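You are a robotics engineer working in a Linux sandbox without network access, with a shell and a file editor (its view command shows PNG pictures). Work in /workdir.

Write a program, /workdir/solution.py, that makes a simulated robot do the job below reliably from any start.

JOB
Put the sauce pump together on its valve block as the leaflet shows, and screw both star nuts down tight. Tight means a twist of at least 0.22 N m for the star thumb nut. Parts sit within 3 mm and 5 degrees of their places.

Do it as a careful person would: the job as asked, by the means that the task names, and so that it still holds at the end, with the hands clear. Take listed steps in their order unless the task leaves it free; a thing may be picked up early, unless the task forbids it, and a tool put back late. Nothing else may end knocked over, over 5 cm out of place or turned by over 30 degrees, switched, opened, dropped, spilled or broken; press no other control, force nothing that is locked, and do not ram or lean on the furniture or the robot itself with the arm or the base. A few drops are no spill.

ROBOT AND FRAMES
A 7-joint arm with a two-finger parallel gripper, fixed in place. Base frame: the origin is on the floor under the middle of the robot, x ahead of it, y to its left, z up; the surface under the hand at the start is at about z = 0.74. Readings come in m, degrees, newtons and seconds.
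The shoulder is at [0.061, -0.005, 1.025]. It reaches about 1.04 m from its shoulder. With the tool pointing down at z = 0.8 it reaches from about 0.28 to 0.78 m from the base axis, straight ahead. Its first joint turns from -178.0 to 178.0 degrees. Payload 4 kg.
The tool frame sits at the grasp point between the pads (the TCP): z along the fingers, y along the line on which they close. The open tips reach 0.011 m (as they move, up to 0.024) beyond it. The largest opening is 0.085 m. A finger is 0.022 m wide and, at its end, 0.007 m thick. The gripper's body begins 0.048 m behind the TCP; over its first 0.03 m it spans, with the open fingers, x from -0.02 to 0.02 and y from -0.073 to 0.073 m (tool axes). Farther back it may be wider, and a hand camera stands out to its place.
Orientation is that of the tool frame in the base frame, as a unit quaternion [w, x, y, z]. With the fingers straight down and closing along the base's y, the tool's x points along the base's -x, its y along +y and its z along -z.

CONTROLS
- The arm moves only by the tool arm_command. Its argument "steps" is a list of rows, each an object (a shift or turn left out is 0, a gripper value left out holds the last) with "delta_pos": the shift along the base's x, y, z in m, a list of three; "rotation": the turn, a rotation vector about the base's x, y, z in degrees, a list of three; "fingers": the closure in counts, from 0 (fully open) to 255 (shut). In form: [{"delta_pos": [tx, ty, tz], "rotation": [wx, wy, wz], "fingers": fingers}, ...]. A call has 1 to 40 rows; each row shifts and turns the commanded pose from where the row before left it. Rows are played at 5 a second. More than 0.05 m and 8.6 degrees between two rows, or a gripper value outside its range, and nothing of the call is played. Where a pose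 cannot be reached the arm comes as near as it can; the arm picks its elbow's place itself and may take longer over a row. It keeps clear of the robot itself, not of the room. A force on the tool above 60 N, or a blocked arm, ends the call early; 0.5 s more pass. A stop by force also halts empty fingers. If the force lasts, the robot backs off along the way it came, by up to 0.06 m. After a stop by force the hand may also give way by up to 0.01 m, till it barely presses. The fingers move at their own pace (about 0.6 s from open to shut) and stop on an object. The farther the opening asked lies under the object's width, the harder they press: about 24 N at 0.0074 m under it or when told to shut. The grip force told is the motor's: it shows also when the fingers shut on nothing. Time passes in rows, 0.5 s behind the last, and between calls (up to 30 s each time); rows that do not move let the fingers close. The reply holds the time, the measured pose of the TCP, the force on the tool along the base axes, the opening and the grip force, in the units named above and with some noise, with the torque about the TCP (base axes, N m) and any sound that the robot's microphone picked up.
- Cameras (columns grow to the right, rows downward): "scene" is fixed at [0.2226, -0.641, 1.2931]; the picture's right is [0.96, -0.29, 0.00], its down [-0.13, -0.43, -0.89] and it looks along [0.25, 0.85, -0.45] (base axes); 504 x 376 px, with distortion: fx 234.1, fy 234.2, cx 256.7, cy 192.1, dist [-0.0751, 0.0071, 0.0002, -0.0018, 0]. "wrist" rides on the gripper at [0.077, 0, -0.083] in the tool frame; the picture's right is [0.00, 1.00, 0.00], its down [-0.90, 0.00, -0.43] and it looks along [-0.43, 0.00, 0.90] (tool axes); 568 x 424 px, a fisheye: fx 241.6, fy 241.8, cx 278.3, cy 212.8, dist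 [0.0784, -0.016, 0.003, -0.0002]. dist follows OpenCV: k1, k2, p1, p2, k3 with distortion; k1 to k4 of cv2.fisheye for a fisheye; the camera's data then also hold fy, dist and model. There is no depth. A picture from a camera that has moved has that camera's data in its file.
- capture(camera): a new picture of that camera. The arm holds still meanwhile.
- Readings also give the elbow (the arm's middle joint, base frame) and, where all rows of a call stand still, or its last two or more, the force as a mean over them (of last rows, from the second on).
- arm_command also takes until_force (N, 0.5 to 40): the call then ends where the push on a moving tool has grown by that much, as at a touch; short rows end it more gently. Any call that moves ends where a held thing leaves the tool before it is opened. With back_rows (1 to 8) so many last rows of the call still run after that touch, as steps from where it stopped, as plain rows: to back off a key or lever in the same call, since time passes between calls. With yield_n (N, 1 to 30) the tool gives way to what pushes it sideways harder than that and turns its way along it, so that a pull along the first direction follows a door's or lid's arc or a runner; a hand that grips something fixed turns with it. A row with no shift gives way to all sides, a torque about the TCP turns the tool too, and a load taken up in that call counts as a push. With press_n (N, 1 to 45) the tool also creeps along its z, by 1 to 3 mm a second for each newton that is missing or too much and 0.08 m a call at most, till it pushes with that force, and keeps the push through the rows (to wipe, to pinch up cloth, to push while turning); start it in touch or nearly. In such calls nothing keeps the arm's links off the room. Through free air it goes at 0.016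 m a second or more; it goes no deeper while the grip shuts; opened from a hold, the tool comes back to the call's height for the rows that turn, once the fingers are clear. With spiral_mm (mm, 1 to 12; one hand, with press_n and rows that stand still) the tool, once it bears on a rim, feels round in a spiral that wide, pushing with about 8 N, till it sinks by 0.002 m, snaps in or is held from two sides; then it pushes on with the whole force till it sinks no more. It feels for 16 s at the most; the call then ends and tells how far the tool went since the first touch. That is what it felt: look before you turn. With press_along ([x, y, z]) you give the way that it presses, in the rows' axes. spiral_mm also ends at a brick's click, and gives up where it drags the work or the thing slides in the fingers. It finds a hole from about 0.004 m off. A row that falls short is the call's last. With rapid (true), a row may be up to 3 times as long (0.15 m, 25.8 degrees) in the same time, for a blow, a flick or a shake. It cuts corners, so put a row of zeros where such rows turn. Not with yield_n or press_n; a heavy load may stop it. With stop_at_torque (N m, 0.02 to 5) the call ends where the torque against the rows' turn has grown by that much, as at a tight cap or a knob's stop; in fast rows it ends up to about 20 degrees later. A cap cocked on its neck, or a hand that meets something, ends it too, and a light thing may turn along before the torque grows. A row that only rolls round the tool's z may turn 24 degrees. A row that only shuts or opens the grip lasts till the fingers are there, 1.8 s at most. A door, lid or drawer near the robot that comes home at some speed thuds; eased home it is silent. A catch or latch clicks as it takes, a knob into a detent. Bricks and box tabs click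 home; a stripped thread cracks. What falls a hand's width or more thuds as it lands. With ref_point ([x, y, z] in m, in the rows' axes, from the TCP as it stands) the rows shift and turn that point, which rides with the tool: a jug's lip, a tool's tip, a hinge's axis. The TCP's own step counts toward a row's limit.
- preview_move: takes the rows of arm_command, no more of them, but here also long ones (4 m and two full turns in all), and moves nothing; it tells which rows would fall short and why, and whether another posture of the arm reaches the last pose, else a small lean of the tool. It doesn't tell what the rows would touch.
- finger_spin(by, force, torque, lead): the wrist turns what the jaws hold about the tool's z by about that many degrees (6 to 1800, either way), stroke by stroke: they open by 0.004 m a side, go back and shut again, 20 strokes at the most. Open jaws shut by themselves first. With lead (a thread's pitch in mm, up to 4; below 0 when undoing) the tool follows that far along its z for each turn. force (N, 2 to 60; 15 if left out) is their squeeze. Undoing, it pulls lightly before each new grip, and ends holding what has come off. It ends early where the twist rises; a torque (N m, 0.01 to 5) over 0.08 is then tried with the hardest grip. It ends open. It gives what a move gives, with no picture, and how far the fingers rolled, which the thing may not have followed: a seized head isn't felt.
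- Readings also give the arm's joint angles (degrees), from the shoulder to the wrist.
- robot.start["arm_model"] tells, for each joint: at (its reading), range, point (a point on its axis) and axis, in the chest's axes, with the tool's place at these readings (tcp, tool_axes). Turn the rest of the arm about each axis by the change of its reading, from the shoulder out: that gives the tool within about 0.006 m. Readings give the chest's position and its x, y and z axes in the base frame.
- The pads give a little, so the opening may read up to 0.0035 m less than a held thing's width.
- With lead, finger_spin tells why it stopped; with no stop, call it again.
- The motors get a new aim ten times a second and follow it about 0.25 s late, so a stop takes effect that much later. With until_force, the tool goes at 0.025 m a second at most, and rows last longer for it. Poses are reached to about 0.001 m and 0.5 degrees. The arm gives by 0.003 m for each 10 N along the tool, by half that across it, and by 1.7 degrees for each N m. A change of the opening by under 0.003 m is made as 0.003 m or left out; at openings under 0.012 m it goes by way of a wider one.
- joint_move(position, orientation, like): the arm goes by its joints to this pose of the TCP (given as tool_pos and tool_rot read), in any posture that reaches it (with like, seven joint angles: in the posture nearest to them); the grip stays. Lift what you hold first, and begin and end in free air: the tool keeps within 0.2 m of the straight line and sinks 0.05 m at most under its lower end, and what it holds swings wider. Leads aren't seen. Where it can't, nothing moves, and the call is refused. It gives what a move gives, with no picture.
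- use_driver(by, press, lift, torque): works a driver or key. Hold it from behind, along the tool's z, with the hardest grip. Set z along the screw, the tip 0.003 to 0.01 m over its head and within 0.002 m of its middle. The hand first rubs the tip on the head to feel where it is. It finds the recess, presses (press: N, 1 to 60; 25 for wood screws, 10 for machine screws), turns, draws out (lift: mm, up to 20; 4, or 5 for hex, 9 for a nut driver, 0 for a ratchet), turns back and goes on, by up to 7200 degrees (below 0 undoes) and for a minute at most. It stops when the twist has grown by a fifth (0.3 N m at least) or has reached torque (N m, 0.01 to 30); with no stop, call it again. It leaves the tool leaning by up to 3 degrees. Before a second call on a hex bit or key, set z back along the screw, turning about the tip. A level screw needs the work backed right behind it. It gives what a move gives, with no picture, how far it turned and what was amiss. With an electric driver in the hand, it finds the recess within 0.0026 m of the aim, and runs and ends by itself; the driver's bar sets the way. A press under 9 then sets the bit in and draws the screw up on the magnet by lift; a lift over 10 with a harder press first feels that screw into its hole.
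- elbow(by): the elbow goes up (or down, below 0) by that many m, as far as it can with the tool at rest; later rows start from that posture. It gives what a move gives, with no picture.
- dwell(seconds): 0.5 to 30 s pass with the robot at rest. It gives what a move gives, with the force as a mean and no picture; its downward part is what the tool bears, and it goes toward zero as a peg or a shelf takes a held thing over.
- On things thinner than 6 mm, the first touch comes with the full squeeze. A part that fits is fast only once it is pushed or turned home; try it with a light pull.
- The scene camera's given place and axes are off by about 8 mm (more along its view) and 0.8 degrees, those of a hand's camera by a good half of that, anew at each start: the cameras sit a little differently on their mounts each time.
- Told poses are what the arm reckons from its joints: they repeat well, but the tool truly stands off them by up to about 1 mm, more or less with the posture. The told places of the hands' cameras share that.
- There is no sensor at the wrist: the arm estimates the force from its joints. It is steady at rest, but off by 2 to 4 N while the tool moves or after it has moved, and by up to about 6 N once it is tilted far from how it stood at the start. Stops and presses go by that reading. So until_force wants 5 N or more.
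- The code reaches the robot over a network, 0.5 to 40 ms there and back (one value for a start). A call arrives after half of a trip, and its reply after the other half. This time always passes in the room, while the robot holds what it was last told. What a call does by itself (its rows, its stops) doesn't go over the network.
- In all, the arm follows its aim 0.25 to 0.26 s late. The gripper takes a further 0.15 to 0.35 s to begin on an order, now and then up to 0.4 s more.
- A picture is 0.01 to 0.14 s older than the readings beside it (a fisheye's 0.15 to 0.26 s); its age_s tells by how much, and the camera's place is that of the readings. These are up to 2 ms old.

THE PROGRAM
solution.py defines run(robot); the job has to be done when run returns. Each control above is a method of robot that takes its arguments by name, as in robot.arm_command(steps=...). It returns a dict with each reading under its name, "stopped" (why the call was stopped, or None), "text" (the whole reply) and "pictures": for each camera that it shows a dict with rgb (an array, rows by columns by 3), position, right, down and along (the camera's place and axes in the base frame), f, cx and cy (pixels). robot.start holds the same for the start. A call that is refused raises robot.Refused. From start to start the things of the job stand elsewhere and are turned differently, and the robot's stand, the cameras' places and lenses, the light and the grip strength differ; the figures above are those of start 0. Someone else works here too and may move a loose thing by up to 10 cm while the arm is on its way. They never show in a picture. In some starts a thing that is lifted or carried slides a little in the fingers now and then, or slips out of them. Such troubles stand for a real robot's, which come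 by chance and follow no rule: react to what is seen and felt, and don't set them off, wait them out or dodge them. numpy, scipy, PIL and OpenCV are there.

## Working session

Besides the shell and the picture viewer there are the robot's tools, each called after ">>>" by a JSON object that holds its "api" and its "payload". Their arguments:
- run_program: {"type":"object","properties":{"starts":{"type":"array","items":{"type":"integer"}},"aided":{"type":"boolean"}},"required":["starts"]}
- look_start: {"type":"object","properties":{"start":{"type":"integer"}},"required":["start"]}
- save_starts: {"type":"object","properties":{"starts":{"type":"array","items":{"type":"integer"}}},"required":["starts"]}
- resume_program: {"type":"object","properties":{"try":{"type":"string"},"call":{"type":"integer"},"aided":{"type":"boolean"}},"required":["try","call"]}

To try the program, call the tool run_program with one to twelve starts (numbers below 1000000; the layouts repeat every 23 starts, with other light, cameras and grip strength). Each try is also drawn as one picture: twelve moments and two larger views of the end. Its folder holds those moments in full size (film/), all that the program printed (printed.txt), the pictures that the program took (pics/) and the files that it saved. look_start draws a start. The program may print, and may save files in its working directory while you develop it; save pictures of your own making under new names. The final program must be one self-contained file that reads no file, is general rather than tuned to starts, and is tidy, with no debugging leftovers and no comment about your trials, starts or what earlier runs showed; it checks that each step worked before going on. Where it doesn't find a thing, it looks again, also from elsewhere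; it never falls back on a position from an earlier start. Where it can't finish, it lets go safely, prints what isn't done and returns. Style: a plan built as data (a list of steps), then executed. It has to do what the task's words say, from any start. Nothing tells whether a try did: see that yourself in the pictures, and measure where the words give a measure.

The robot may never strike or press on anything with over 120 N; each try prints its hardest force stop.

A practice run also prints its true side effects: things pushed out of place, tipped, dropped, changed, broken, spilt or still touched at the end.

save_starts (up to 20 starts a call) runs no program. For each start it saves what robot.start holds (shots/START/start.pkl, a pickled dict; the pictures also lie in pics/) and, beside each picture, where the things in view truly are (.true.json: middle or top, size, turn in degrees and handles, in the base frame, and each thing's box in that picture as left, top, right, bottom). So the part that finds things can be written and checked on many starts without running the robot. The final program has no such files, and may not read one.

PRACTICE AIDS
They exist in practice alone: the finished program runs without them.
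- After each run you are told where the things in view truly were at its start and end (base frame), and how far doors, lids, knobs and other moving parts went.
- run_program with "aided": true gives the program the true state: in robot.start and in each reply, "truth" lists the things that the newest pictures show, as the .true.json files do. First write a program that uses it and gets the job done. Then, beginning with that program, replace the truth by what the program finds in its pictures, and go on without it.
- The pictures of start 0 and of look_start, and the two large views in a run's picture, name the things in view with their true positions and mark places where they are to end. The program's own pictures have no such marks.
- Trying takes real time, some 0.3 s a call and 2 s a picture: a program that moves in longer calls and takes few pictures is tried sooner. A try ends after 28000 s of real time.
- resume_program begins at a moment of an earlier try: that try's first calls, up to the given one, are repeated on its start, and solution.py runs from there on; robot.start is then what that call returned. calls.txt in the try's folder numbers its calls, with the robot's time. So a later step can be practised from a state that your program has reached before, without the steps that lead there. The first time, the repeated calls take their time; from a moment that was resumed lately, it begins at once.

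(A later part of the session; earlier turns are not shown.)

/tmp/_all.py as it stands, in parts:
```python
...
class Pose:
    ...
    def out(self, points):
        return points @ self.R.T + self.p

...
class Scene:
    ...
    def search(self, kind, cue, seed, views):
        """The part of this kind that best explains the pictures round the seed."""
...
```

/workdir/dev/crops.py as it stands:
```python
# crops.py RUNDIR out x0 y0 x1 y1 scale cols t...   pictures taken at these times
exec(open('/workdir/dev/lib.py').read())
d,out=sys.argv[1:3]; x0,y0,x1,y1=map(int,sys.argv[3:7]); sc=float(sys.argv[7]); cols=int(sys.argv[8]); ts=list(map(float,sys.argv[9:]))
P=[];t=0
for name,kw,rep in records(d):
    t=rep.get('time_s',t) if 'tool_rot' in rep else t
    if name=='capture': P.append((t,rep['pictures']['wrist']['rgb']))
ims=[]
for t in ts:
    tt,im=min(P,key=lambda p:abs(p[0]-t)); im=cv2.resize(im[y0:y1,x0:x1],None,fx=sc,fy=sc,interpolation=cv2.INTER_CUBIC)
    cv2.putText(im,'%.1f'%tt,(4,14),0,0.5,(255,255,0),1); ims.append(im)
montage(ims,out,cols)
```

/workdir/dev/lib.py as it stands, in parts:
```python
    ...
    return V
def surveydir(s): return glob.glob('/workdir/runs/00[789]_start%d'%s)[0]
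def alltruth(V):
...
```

```bash
cd /workdir; sed -n '3p;6p;9p' /tmp/mem.log; for s in 23 24 26 27 28 29 30 31; do echo == $s; grep -v '^ ' runs/013_start$s/log.txt | grep -v '^[0-9]' | uniq -c | cut -c1-150; done; echo; awk '/grasp star/{f=1} f' runs/013_start24/log.txt | grep -v 'trim\|block \|watch' | cut -c1-150
```

```text
01:20:29 890 209 182 0.14
01:23:30 2862 405 381 3.93
01:26:30 2847 490 442 3.37
== 23
      1 fit the seal ring 58 mm from the middle of the block: the seal ring left the fingers
      5 fit the seal ring 58 mm from the middle of the block: no seal ring was found that the hand could take
      1 Not done: fit the seal ring 58 mm from the middle of the block; fit the pump cylinder -58 mm from the middle of the block; fit the pump cylind
      1 real 453 cpu 90 {'capture': 121, 'arm_command': 216} t0 1798161676
== 24
      3 fit the piston 58 mm from the middle of the block: the fingers met something on the way to the piston
      1 The pump is put together and both nuts are tight.
      1 real 1090 cpu 96 {'capture': 166, 'arm_command': 387, 'finger_spin': 414} t0 1798161680
== 26
      1 fit the seal ring 58 mm from the middle of the block: the seal ring left the fingers
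      5 fit the seal ring 58 mm from the middle of the block: no seal ring was found that the hand could take
      1 Not done: fit the seal ring 58 mm from the middle of the block; fit the pump cylinder -58 mm from the middle of the block; fit the pump cylind
      1 real 500 cpu 92 {'capture': 143, 'arm_command': 238, 'joint_move': 1} t0 1798161680
== 27
      6 fit the seal ring 58 mm from the middle of the block: there is no place to set the seal ring down
      1 Not done: fit the seal ring 58 mm from the middle of the block; fit the pump cylinder -58 mm from the middle of the block; fit the pump cylind
      1 real 250 cpu 42 {'capture': 71, 'arm_command': 114} t0 1798161611
== 28
      1 fit the seal ring 0 mm from the middle of the block: the seal ring left the fingers
      1 fit the pump cylinder 58 mm from the middle of the block: the pump cylinder left the fingers
      6 fit the piston 58 mm from the middle of the block: the fingers met something on the way to the piston
      1 Not done: fit the piston 58 mm from the middle of the block; fit the yoke bar 0 mm from the middle of the block; fit the star thumb nut -108 m
      1 real 495 cpu 54 {'capture': 136, 'arm_command': 277} t0 1798161610
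== 29
      1 fit the seal ring 58 mm from the middle of the block: the seal ring left the fingers
      5 fit the seal ring 58 mm from the middle of the block: no seal ring was found that the hand could take
      1 Not done: fit the seal ring 58 mm from the middle of the block; fit the pump cylinder -58 mm from the middle of the block; fit the pump cylind
      1 real 527 cpu 131 {'capture': 134, 'arm_command': 221} t0 1798161608
== 30
      6 fit the star thumb nut -108 mm from the middle of the block: there is no place to set the star thumb nut down
      1 Not done: fit the star thumb nut -108 mm from the middle of the block; fit the star thumb nut 108 mm from the middle of the block; tighten the
      1 real 522 cpu 74 {'capture': 132, 'arm_command': 283} t0 1798161610
== 31
      1 fit the pump cylinder -58 mm from the middle of the block: the fingers met something on the way to the pump cylinder
      1 fit the piston 0 mm from the middle of the block: the piston left the fingers
      6 fit the piston 58 mm from the middle of the block: the piston is no longer where it was
      1 Not done: fit the piston 58 mm from the middle of the block; fit the yoke bar 0 mm from the middle of the block; fit the star thumb nut -108 m
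      1 real 531 cpu 85 {'capture': 133, 'arm_command': 284} t0 1798161680

 606.7 grasp star thumb nut [566.3   7.  750. ] tilt 0 cost 0.1 slant 0 grip 0 open 52
 610.2 grasp star thumb nut [566.5   6.6 750. ] tilt 0 cost 0.0 slant 0 grip 0 open 52
 616.5    closed 29.2 17.4 off 0.3 -0.2 -0.4/-0.3 -0.0 0.1 |
 616.5    taken 0.68 0.4 0.2 -0.6/-0.2 0.3 -0.4 | TRUE 1.3 0.0 0.1 tilt 1 (0)
 618.4    hold 0.81 0.1 -0.0 -0.1/-0.2 0.1 0.1 | 0.81 0.6 -0.0 -0.8/-0.2 0.6 0.1 | TRUE 1.0 0.4 -0.6 tilt 1 (0)
 618.4 seat star thumb nut cost 0.0 drop 0.0
 621.6    hold 0.68 0.0 0.0 0.1/-0.1 0.1 0.0 | 0.79 0.8 0.0 -3.5/0.0 -36.1 0.1 | TRUE 0.6 -0.4 0.1 tilt 1 (0)
 626.0    stop lag 2.6 stopped in row 3: the force on the tool changed by as much as was asked; the commanded pose now lies on the row's line, as far 
 626.0    left 0.7 -0.6 0.2/-0.3 -0.2 0.0 | [1.7, -2.3, -0.3] [0.06, 0.0, 0.05]
 693.3    spin 1010.0 None [ 1.1 -0.  -0.9] -165.7 open 44
 765.2    spin 798.0 None [ 0.3 -0.3 -0.3] -73.3 open 44
 766.5    sighting 0.75 288 -0.1 0.1 0.4/-0.0 0.0 52.0 | TRUE 0.0 -0.1 0.3 tilt 0 (0)
 766.5 grasp star thumb nut [693.3 206.9 757.9] tilt 0 cost 0.3 slant 0 grip 0 open 52
 769.8 grasp star thumb nut [693.6 207.  757.9] tilt 0 cost 0.0 slant 0 grip 0 open 52
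 776.3    closed 32.4 34.2 off -0.3 -0.3 -0.0/0.1 0.1 0.2 |
 776.3    taken 0.61 -0.4 0.1 -0.0/-0.1 0.2 0.8 | TRUE 0.1 0.2 -0.1 tilt 2 (0)
 778.1    hold 0.72 0.0 0.1 -0.0/-0.1 0.1 -0.0 | 0.73 0.2 0.1 -0.2/-0.0 0.7 -0.0 | TRUE 1.0 0.2 0.2 tilt 2 (0)
 778.1 seat star thumb nut cost 0.0 drop 0.0
 781.9    hold 0.72 0.0 0.0 -0.0/-0.1 -0.0 -0.2 | 0.71 0.2 0.0 -0.2/-0.1 -0.0 -0.2 | TRUE 0.0 0.2 -0.7 tilt 1 (0)
 786.3    stop lag 0.7 stopped in row 3: the force on the tool changed by as much as was asked; the commanded pose now lies on the row's line, as far 
 786.3    left -0.0 0.1 -0.1/-0.0 0.1 -0.4 | [0.5, -1.4, 1.3] [0.14, -0.08, 0.02]
 849.0    spin 790.0 None [ 0.4  1.  -0.9] -173.5 open 47
 922.2    spin 900.0 None [-0.2 -0.2  0.6] -173.8 open 44
 946.6    spin 126.0 None [0.2 0.1 0.7] -125.7 open 44
 947.9    sighting 0.72 286 -0.2 0.2 0.7/-0.0 -0.0 -0.8 | TRUE -0.3 0.1 0.3 tilt 0 (0)
1001.0    spin 423.0 the twist at the wrist rose to the torque asked for [0.3 0.5 0.1] -48.0 open 44
1002.3    sighting 0.70 284 -0.0 -0.1 0.0/-0.0 -0.0 29.1 | TRUE -0.3 0.1 0.0 tilt 0 (0)
1049.3    spin 231.0 the twist at the wrist rose to the torque asked for [ 0.3 -0.  -1.3] -123.4 open 49
1050.7    sighting 0.69 287 -0.2 0.3 0.7/-0.0 0.0 53.8 | TRUE 0.0 -0.1 0.0 tilt 0 (0)
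1069.2    spin 1.0 the twist at the wrist rose to the torque asked for [ 0.1  0.2 -0.4] -57.5 open 48
1070.5    sighting 0.72 286 -0.2 -0.0 0.2/-0.0 -0.1 29.3 | TRUE -0.3 0.1 0.0 tilt 0 (0)
1087.8    spin 21.0 the twist at the wrist rose to the torque asked for [0.  0.2 0.3] -76.5 open 49
1089.1    sighting 0.75 288 -0.0 0.3 0.5/-0.0 0.0 46.2 | TRUE 0.0 -0.1 0.0 tilt 0 (0)
The pump is put together and both nuts are tight.
real 1090 cpu 96 {'capture': 166, 'arm_command': 387, 'finger_spin': 414} t0 1798161680
```

```bash
cd /workdir && for s in 23 26 29 28; do echo == $s; grep -m1 -B9 'ring left' runs/013_start$s/log.txt | grep -v 'watch' | cut -c1-170; done; echo == 28; grep -m1 -B6 'cylinder left' runs/013_start28/log.txt | cut -c1-260; grep -m1 -B5 'met something' runs/013_start28/log.txt | cut -c1-260; echo == 24;  grep -m1 -B4 'met something' runs/013_start24/log.txt | cut -c1-260; echo == 31; grep -m1 -B4 'met something' runs/013_start31/log.txt | cut -c1-260; grep -m1 -B5 'piston left' runs/013_start31/log.txt | cut -c1-260
```

```text
== 23
 163.2 grasp seal ring [619.9 506.8 760.7] tilt 0 cost 4.9 slant 8 grip 0 open 57
 167.4 grasp seal ring [620.8 507.1 760.7] tilt 0 cost 5.1 slant 8 grip 0 open 57
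 174.3    closed 29.2 2.5 off -0.1 0.3 -0.0/-0.3 -0.0 0.3 |
 174.3    taken 0.76 -1.4 0.2 -0.4/0.2 -0.6 0.4 | TRUE 0.1 -0.1 0.2 tilt 1 (1)
 176.2    hold 0.80 -0.0 0.0 -0.1/0.1 0.3 0.1 | 0.83 1.1 0.0 -1.8/0.1 2.5 0.1 | TRUE -0.4 -0.2 0.2 tilt 1 (1)
 176.2 seat seal ring cost 0.6 drop 16.8
 181.8    hold 0.25 0.0 -0.2 -0.1/-0.0 -0.3 -0.0 | 0.25 0.4 -0.2 -0.6/-0.0 -0.5 -0.0 | TRUE -0.2 -0.3 0.8 tilt 1 (0)
fit the seal ring 58 mm from the middle of the block: the seal ring left the fingers
== 26
 175.7 grasp seal ring [442.5 595.3 760.8] tilt 0 cost 1.0 slant 8 grip 0 open 57
 179.8 grasp seal ring [442.8 595.7 760.8] tilt 0 cost 0.9 slant 8 grip 0 open 57
 186.4    closed 28.8 3.0 off 0.2 0.7 0.1/-0.1 -0.0 0.2 |
 186.4    taken 0.80 -0.5 0.4 -0.2/0.2 -0.5 0.4 | TRUE 0.7 -1.0 0.2 tilt 1 (1)
 188.2    hold 0.87 -0.0 -0.0 -0.1/0.2 0.2 0.2 | 0.87 0.1 -0.0 -0.3/0.2 0.6 0.2 | TRUE 0.6 -0.8 0.1 tilt 1 (1)
 188.2 seat seal ring cost 0.5 drop 16.4
 193.4    hold -0.05 0.1 -0.0 0.1/0.0 -0.3 0.0 | 0.13 -15.9 -0.0 -1.0/0.0 -37.1 -0.0 | TRUE 0.2 -0.1 0.5 tilt 0 (0)
fit the seal ring 58 mm from the middle of the block: the seal ring left the fingers
== 29
 177.6 grasp seal ring [592.7 495.  760.7] tilt 0 cost 1.2 slant 8 grip 0 open 57
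 181.8 grasp seal ring [593.3 495.2 760.7] tilt 0 cost 1.1 slant 8 grip 0 open 57
 188.6    closed 28.1 3.7 off -0.1 -0.5 -0.9/0.2 -0.1 -0.1 |
 188.6    taken 0.68 -0.3 0.3 -0.9/0.1 0.1 0.1 | TRUE 0.4 -0.5 -0.3 tilt 0 (0)
 190.5    hold 0.85 -0.0 -0.0 -0.1/-0.0 0.1 -0.0 | 0.85 -0.3 -0.0 0.3/0.0 -0.1 0.0 | TRUE 0.1 0.3 0.2 tilt 0 (0)
 190.5 seat seal ring cost 0.5 drop 17.0
 195.7    hold 0.15 0.0 -0.2 0.1/0.0 -0.1 0.0 | 0.16 -0.8 -0.2 1.2/0.0 -1.1 -0.0 | TRUE 0.3 0.1 1.1 tilt 0 (0)
fit the seal ring 58 mm from the middle of the block: the seal ring left the fingers
== 28
 135.8    left 0.4 -0.3 -2.1/0.1 -0.0 -0.3 | [-1.1, 0.6, 1.1] [-0.11, -0.23, 0.06]
 138.4    sighting 0.92 304 0.6 0.4 -0.2/0.0 0.1 -0.0 | TRUE 0.3 0.1 -0.5 tilt 0 (0)
 138.4 grasp seal ring [542.5 369.9 760.5] tilt 0 cost 0.1 slant 0 grip 0 open 57
 142.6 grasp seal ring [542.8 370.2 760.5] tilt 0 cost 0.0 slant 0 grip 0 open 57
 149.1    closed 28.6 3.7 off 0.8 0.0 1.1/-0.0 -0.1 0.3 |
 149.1    taken 0.82 0.3 0.3 1.0/0.0 -0.3 0.1 | TRUE 0.6 -0.5 0.6 tilt 0 (0)
 150.7    stop lag 0.0 stopped in row 6: the held thing left the tool; the commanded pose is now the measured one [-2.1, 0.3, -0.6]
fit the seal ring 0 mm from the middle of the block: the seal ring left the fingers
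== 28
 269.4    watch pump cylinder True 0.81 (0.70) 0.0 -0.1 -0.0/-0.0 -0.0 -0.0 | TRUE 0.1 0.3 0.0 tilt 0 (0)
 269.4 grasp pump cylinder [758.9 202.7 775. ] tilt 0 cost 1.0 slant 8 grip 0 open 58
 271.3    watch pump cylinder True 0.79 (0.70) 0.3 0.3 -0.1/-0.0 -0.0 -0.4 | TRUE -0.2 0.1 0.1 tilt 0 (0)
 276.8    closed 38.8 24.2 off 0.2 0.6 -0.3/0.2 -0.0 0.2 |
 276.8    taken 0.75 -0.7 0.3 -0.1/0.0 -0.1 -0.0 | TRUE 1.2 -0.0 -0.3 tilt 0 (0)
 279.0    stop lag 0.0 stopped in row 6: the held thing left the tool; the commanded pose is now the measured one [-3.7, 0.8, 3.2]
fit the pump cylinder 58 mm from the middle of the block: the pump cylinder left the fingers
 375.7    sighting 0.69 126 0.4 0.5 -0.0/0.2 0.2 -0.0 | TRUE 0.3 1.1 0.5 tilt 0 (0)
 375.7 grasp piston [380.6  10.2 784.6] tilt 0 cost 0.5 slant 0 grip 0 open 28
 378.2    watch piston True 0.80 (0.80) 0.2 0.1 -0.0/0.0 -0.0 0.1 | TRUE 0.3 0.7 -0.5 tilt 0 (0)
 378.2 grasp piston [380.7  10.3 784.5] tilt 0 cost 0.4 slant 0 grip 0 open 28
 380.1    watch piston True 0.84 (0.80) 0.4 -0.3 0.0/-0.0 -0.0 0.2 | TRUE -0.1 0.9 -0.6 tilt 0 (0)
fit the piston 58 mm from the middle of the block: the fingers met something on the way to the piston
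== 24
 430.0 grasp piston [824.4 140.4 792.4] tilt 0 cost 2.9 slant 16 grip 1 open 28
 434.4    watch piston True 0.70 (0.46) 0.1 0.1 0.0/0.0 0.0 0.2 | TRUE 0.5 0.4 -0.4 tilt 0 (0)
 434.4 grasp piston [824.5 140.6 792.4] tilt 0 cost 2.3 slant 16 grip 1 open 28
 436.3    watch piston True 0.74 (0.46) -0.5 -0.0 0.0/-0.0 -0.0 0.1 | TRUE 1.0 0.5 -0.4 tilt 0 (0)
fit the piston 58 mm from the middle of the block: the fingers met something on the way to the piston
== 31
 194.6    watch pump cylinder True 0.86 (0.72) 0.1 -0.3 -0.0/-0.0 0.0 -0.1 | TRUE 0.1 -0.0 0.0 tilt 0 (0)
 194.6 grasp pump cylinder [340.9 341.  775. ] tilt 0 cost 0.1 slant 0 grip 0 open 58
 196.4    watch pump cylinder True 0.81 (0.72) -0.1 -0.0 -0.0/0.0 0.0 -0.4 | TRUE 0.2 -0.0 0.0 tilt 0 (0)
 199.7    stop lag 0.5 stopped in row 7: the force on the tool changed by as much as was asked; the commanded pose now lies on the row's line, as far along as the tool got [-2.2, -0.2, -3.9]
fit the pump cylinder -58 mm from the middle of the block: the fingers met something on the way to the pump cylinder
 324.7    closed 10.0 17.6 off -0.4 0.5 -1.1/0.2 -0.1 -0.0 |
 324.7    taken 0.74 -0.6 0.2 -1.0/-0.0 -0.9 -0.0 | TRUE 0.9 0.2 -0.6 tilt 1 (1)
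 326.5    hold 0.60 -0.1 -0.0 -0.2/0.3 -0.4 0.0 | 0.64 -1.5 -0.0 2.1/-0.0 0.0 -0.0 | TRUE 0.6 0.4 -0.5 tilt 1 (1)
 326.5 seat piston cost 0.0 drop 0.0
 329.0    stop lag 0.0 stopped in row 8: the held thing left the tool; the commanded pose is now the measured one [-0.4, 0.0, -3.5]
fit the piston 0 mm from the middle of the block: the piston left the fingers
```

```bash
cd /workdir && grep -m1 -B6 'no place' runs/013_start30/log.txt | cut -c1-200; grep -A40 'piston left' runs/013_start31/log.txt | grep -v 'trim\|block ' | tail -n +2 | awk '/round/||/fit the/{f=1} /fit the piston 58/{n++} n<3' | grep -v 'closed\|taken\|hold\|seat\|mate\|left\|stop' | cut -c1-200; python3 dev/crops.py runs/013_start23 view/a.png 160 170 400 370 1.25 4 181.8; python3 dev/crops.py runs/013_start26 view/b.png 160 170 400 370 1.25 4 193.4; python3 dev/crops.py runs/013_start29 view/c.png 160 170 400 370 1.25 4 195.7; T=$(grep -m1 -B1 'no longer' runs/013_start31/log.txt | head -1 | awk '{print $1}'); python3 dev/crops.py runs/013_start31 view/d.png 160 170 400 370 1.25 4 $T; python3 -c "
import cv2,numpy as np
cv2.imwrite('view/a.png',np.hstack([cv2.imread('view/%s.png'%k)[:,:300] for k in 'abcd']))"
```

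```text
 445.8    watch star thumb nut True 0.72 (0.66) 0.1 -0.1 -0.0/0.0 0.0 -0.0 | TRUE 1.7 1.3 -0.0 tilt 0 (0)
 445.8 grasp star thumb nut [  77.3 -584.3  750. ] tilt 0 cost 0.0 slant 0 grip 0 open 52
 447.6    watch star thumb nut True 0.66 (0.66) 0.2 0.1 0.0/0.0 -0.0 0.0 | TRUE 1.5 1.2 -0.0 tilt 0 (0)
 452.4    closed 33.6 24.2 off -0.5 0.8 -0.0/0.0 -0.5 0.3 |
 452.4    taken 0.51 0.0 0.2 -0.1/0.0 0.1 0.6 | TRUE 1.9 -0.2 0.1 tilt 0 (0)
 454.2    hold 0.50 0.0 0.0 -0.0/0.0 0.1 -0.0 | 0.67 2.3 0.0 -6.1/0.1 -35.6 0.0 | TRUE 1.6 -0.6 -0.2 tilt 0 (0)
fit the star thumb nut -108 mm from the middle of the block: there is no place to set the star thumb nut down
 346.4 round [ 543.2   68.8 1008.8] nut 0.76 tilt 0 piston 0.61 tilt 98
 346.4 grasp piston [376.  211.6 784.5] tilt 0 cost 0.0 slant 0 grip 0 open 28
 350.2    watch piston True 0.84 (0.76) 0.3 -0.0 -0.0/-0.0 -0.0 -0.0 | TRUE 0.6 0.4 -0.5 tilt 0 (0)
 350.2 grasp piston [376.4 211.6 784.5] tilt 0 cost 0.0 slant 0 grip 0 open 28
 352.1    watch piston True 0.83 (0.76) 1.1 -0.1 0.0/-0.0 0.0 0.1 | TRUE -0.5 0.5 -0.6 tilt 0 (0)
 370.9    sighting 0.71 130 0.4 -0.3 -0.0/0.2 0.1 -0.0 | TRUE -0.0 0.3 0.4 tilt 0 (0)
 370.9 grasp piston [468.7  47.3 751.8] tilt 98 cost 26.3 slant 48 grip 6 open 20
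 376.4    watch piston True 0.45 (0.61) 0.9 0.6 -1.4/-1.1 -1.3 -0.6 | TRUE 1.4 1.1 0.6 tilt 99 (100)
 376.4 grasp piston [469.6  47.9 750.4] tilt 100 cost 26.1 slant 48 grip 6 open 28
 380.4    watch piston True 0.25 (0.61) 1.0 0.7 0.4/0.4 0.4 -1.0 | TRUE 0.4 0.4 0.2 tilt 99 (100)
fit the piston 58 mm from the middle of the block: the piston is no longer where it was
 398.8 round [463.9  52.3 807.5] nut 0.72 tilt 0 piston 0.71 tilt 100
 398.8 grasp piston [470.4  48.2 750.7] tilt 100 cost 25.9 slant 48 grip 6 open 28
 405.1    watch piston True 0.55 (0.71) 0.2 -0.0 0.3/0.5 0.6 -0.2 | TRUE 0.4 0.8 0.0 tilt 99 (99)
 405.1 grasp piston [470.6  48.2 751. ] tilt 99 cost 25.8 slant 48 grip 6 open 28
 409.2    watch piston True 0.25 (0.71) 0.2 0.4 -0.5/-0.5 -0.6 -0.4 | TRUE 0.2 0.4 0.6 tilt 99 (100)
fit the piston 58 mm from the middle of the block: the piston is no longer where it was
 427.6 round [465.3  52.1 808. ] nut 0.72 tilt 0 piston 0.73 tilt 100
 427.6 grasp piston [470.3  48.5 751.4] tilt 100 cost 25.8 slant 48 grip 6 open 28
 433.9    watch piston True 0.56 (0.73) -0.0 0.1 -0.5/-0.0 -0.0 -0.0 | TRUE 0.8 0.4 0.1 tilt 99 (100)
 433.9 grasp piston [470.2  48.6 750.9] tilt 100 cost 25.8 slant 48 grip 6 open 28
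 438.1    watch piston True 0.29 (0.73) 0.4 0.3 -0.0/0.1 0.1 -0.4 | TRUE 0.3 0.1 0.1 tilt 99 (100)
```

View /workdir/view/a.png

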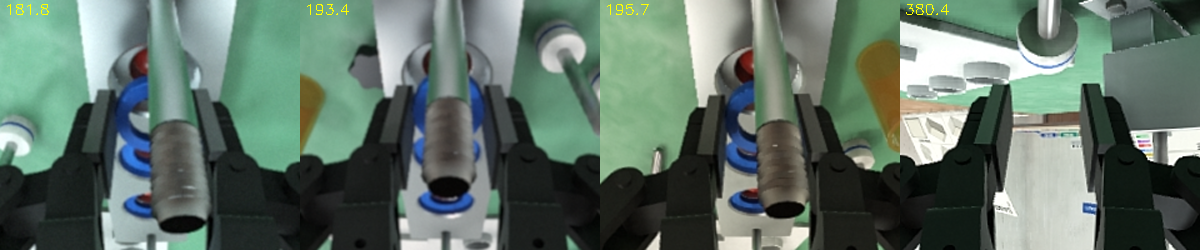

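```bash
cd /workdir && cat > dev/sumlog.py <<'EOF'
# sumlog.py RUNGLOB : compact summary of the logs
import sys,glob,re,numpy as np,collections
S=collections.defaultdict(list)
for d in sorted(glob.glob('/workdir/runs/'+sys.argv[1])):
    kind=''; out=[]
    for l in open(d+'/log.txt'):
        l=l.rstrip(); w=l.split()
        if not w: continue
        if len(w)>2 and w[1] in('grasp','seat','aside'): kind=[k for k in('ball','ring','cylinder','piston','yoke','nut') if k in l][0]
        if not re.match(r' *\d+\.\d ',l):
            if not l.startswith('real'): out.append(re.sub(r' mm from the middle of the block','',l)[:130])
            else: out.append(' '.join(w[:4]))
            continue
        m=re.search(r'TRUE (\S+) (\S+) (\S+) tilt (\d+) \((\d+)\)',l); T=np.array(m.groups(),float) if m else None
        if w[1]=='hold':
            n=[float(x) for x in re.findall(r'-?\d+\.\d+',l)]; S['hold '+kind].append(n[1])
            if (T is not None and (np.abs(T[:3]).max()>2.4 or (kind!='ball' and abs(T[3]-T[4])>3))) or max(map(abs,n[2:5]))>1.5 or n[8]>n[1]+0.12: out.append(kind+l[:150])
        if w[1]=='sighting':
            S['sight '+kind].append(float(w[2]))
            if float(w[2])<0.45 or (T is not None and np.abs(T[:3]).max()>2.6): out.append(kind+l[:150])
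        if w[1]=='left' and '/' in l and kind not in('ball','ring'):
            z=float(w[4].split('/')[0]); S['left '+kind].append(z)
            if z>1.8: out.append(kind+l[:60])
        if w[1] in('spiral','repose','aside'): out.append(kind+l[:80])
        if w[1]=='stop' and 'as much as was asked' not in l: out.append(kind+l[:150])
    print('==',d.split('/')[-1]); last=None
    for o in out[:int(sys.argv[2]) if len(sys.argv)>2 else 14]+out[-2:][max(0,2-(len(out)-(int(sys.argv[2]) if len(sys.argv)>2 else 14))):]:
        if o!=last: print('  ',re.sub(' +',' ',o))
        last=o
print('; '.join('%s %.2f/%.2f/%.2f'%(k,min(v),np.median(v),max(v)) for k,v in sorted(S.items())))
EOF
python3 dev/sumlog.py '013_start[23][0148]' 12
```

```text
== 013_start24
   fit the piston 58: the fingers met something on the way to the piston
   The pump is put together and both nuts are tight.
   real 1090 cpu 96
== 013_start28
   ball 83.8 hold 0.78 0.3 0.0 -3.1/0.0 0.0 -0.0 | 0.80 -1.4 -0.0 -1.0/0.0 -0.0 -0.0 | TRUE 0.9 -0.2 -2.9 tilt 1 (8)
   ball 104.9 hold 0.84 -1.0 0.1 1.7/-0.0 0.0 0.0 | 0.84 -0.7 0.1 1.4/-0.0 0.0 0.0 | TRUE 1.1 -0.4 0.8 tilt 1 (32)
   ring 150.7 stop lag 0.0 stopped in row 6: the held thing left the tool; the commanded pose is now the measured one [-2.1, 0.3, -0.6]
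   fit the seal ring 0: the seal ring left the fingers
   cylinder 279.0 stop lag 0.0 stopped in row 6: the held thing left the tool; the commanded pose is now the measured one [-3.7, 0.8, 3.2]
   fit the pump cylinder 58: the pump cylinder left the fingers
   fit the piston 58: the fingers met something on the way to the piston
   Not done: fit the piston 58; fit the yoke bar 0; fit the star thumb nut -108; fit the star thumb nut 108; tighten the nut at 108 m
   real 495 cpu 54
== 013_start30
   ring 173.3 sighting 0.46 388 0.6 0.5 -0.1/-0.1 0.0 0.0 | TRUE 0.9 3.9 5.5 tilt 19 (0)
   cylinder 216.3 sighting 0.41 441 -0.7 -0.4 -0.1/0.2 0.9 0.0 | TRUE -0.1 -0.2 -0.0 tilt 0 (0)
   cylinder 236.9 aside pump cylinder [-278. -496. 775.] tilt 0
   cylinder 245.5 hold 0.80 0.0 0.1 0.1/-0.1 -0.2 0.1 | 0.81 0.2 0.1 -0.2/-0.1 -1.2 0.1 | TRUE 0.4 -0.3 0.4 tilt 179 (0)
   cylinder 261.8 hold 0.70 -0.0 -0.0 -0.1/0.1 -0.1 0.0 | 0.70 -0.0 -0.0 -0.1/0.2 -0.1 0.0 | TRUE -0.3 -0.2 -0.1 tilt 180 (0)
   cylinder 267.0 hold 0.70 -0.1 -0.0 0.2/0.2 0.0 0.0 | 0.70 -0.3 -0.0 0.4/0.2 0.0 0.0 | TRUE -0.6 -0.2 0.2 tilt 180 (0)
   cylinder 310.9 aside pump cylinder [ 326. -384. 775.] tilt 0
   cylinder 316.1 hold 0.79 -0.0 0.0 -0.1/0.0 0.1 -0.0 | 0.79 0.1 0.0 -0.3/0.0 -0.2 -0.0 | TRUE 0.7 -0.5 0.1 tilt 179 (0)
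   cylinder 333.4 hold 0.72 -0.0 0.0 0.0/-0.0 -0.1 -0.0 | 0.72 -0.0 0.0 0.0/-0.0 -0.2 -0.0 | TRUE 0.6 -1.3 -0.2 tilt 180 (0)
   cylinder 336.3 hold 0.59 0.0 0.0 -0.2/-0.2 -0.0 -0.0 | 0.59 0.1 0.0 -0.3/-0.2 -0.1 -0.0 | TRUE 0.6 -1.1 0.1 tilt 180 (0)
   nut 454.2 hold 0.50 0.0 0.0 -0.0/0.0 0.1 -0.0 | 0.67 2.3 0.0 -6.1/0.1 -35.6 0.0 | TRUE 1.6 -0.6 -0.2 tilt 0 (0)
   fit the star thumb nut -108: there is no place to set the star thumb nut down
   Not done: fit the star thumb nut -108; fit the star thumb nut 108; tighten the nut at 108 mm; tighten the nut at -108 mm; tighten 
   real 522 cpu 74
== 013_start31
   ring 169.7 sighting 0.47 398 -0.2 0.0 -0.2/-0.1 -0.2 0.0 | TRUE -3.0 -2.7 7.4 tilt 24 (0)
   fit the pump cylinder -58: the fingers met something on the way to the pump cylinder
   piston 329.0 stop lag 0.0 stopped in row 8: the held thing left the tool; the commanded pose is now the measured one [-0.4, 0.0, -3.5]
   fit the piston 0: the piston left the fingers
   fit the piston 58: the piston is no longer where it was
   Not done: fit the piston 58; fit the yoke bar 0; fit the star thumb nut -108; fit the star thumb nut 108; tighten the nut at 108 m
   real 531 cpu 85
hold ball 0.68/0.78/0.87; hold cylinder 0.49/0.72/0.90; hold nut 0.50/0.72/0.81; hold piston 0.48/0.81/0.84; hold ring 0.75/0.84/0.92; hold yoke 0.91/0.93/0.96; left cylinder -1.10/-0.40/0.10; left nut -0.10/0.05/0.20; left piston -1.50/-0.45/-0.00; left yoke -0.90/-0.80/-0.70; sight ball 0.67/0.70/0.72; sight cylinder 0.41/0.62/0.90; sight nut 0.69/0.72/0.75; sight piston 0.52/0.61/0.72; sight ring 0.46/0.89/0.92; sight yoke 0.84/0.85/0.87
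```

```bash
cd /workdir && ls && wc -l src/*.py dev/*.py
```

```text
dev
pics
runs
shots
solution.py
src
start0
view
    82 src/a_head.py
   202 src/b_solids.py
   157 src/c_shapes.py
   152 src/d_view.py
   179 src/e_fit.py
   177 src/f_scene.py
   172 src/g_arm.py
   188 src/h_grasp.py
   435 src/i_job.py
    41 dev/base.py
    12 dev/crops.py
    69 dev/geo.py
    87 dev/kin0.py
    69 dev/lib.py
    18 dev/show.py
    10 dev/sub.py
    30 dev/sumlog.py
    25 dev/survey.py
    20 dev/test_find.py
    27 dev/test_plan.py
    12 dev/trace.py
    35 dev/wrap.py
  2199 total
```

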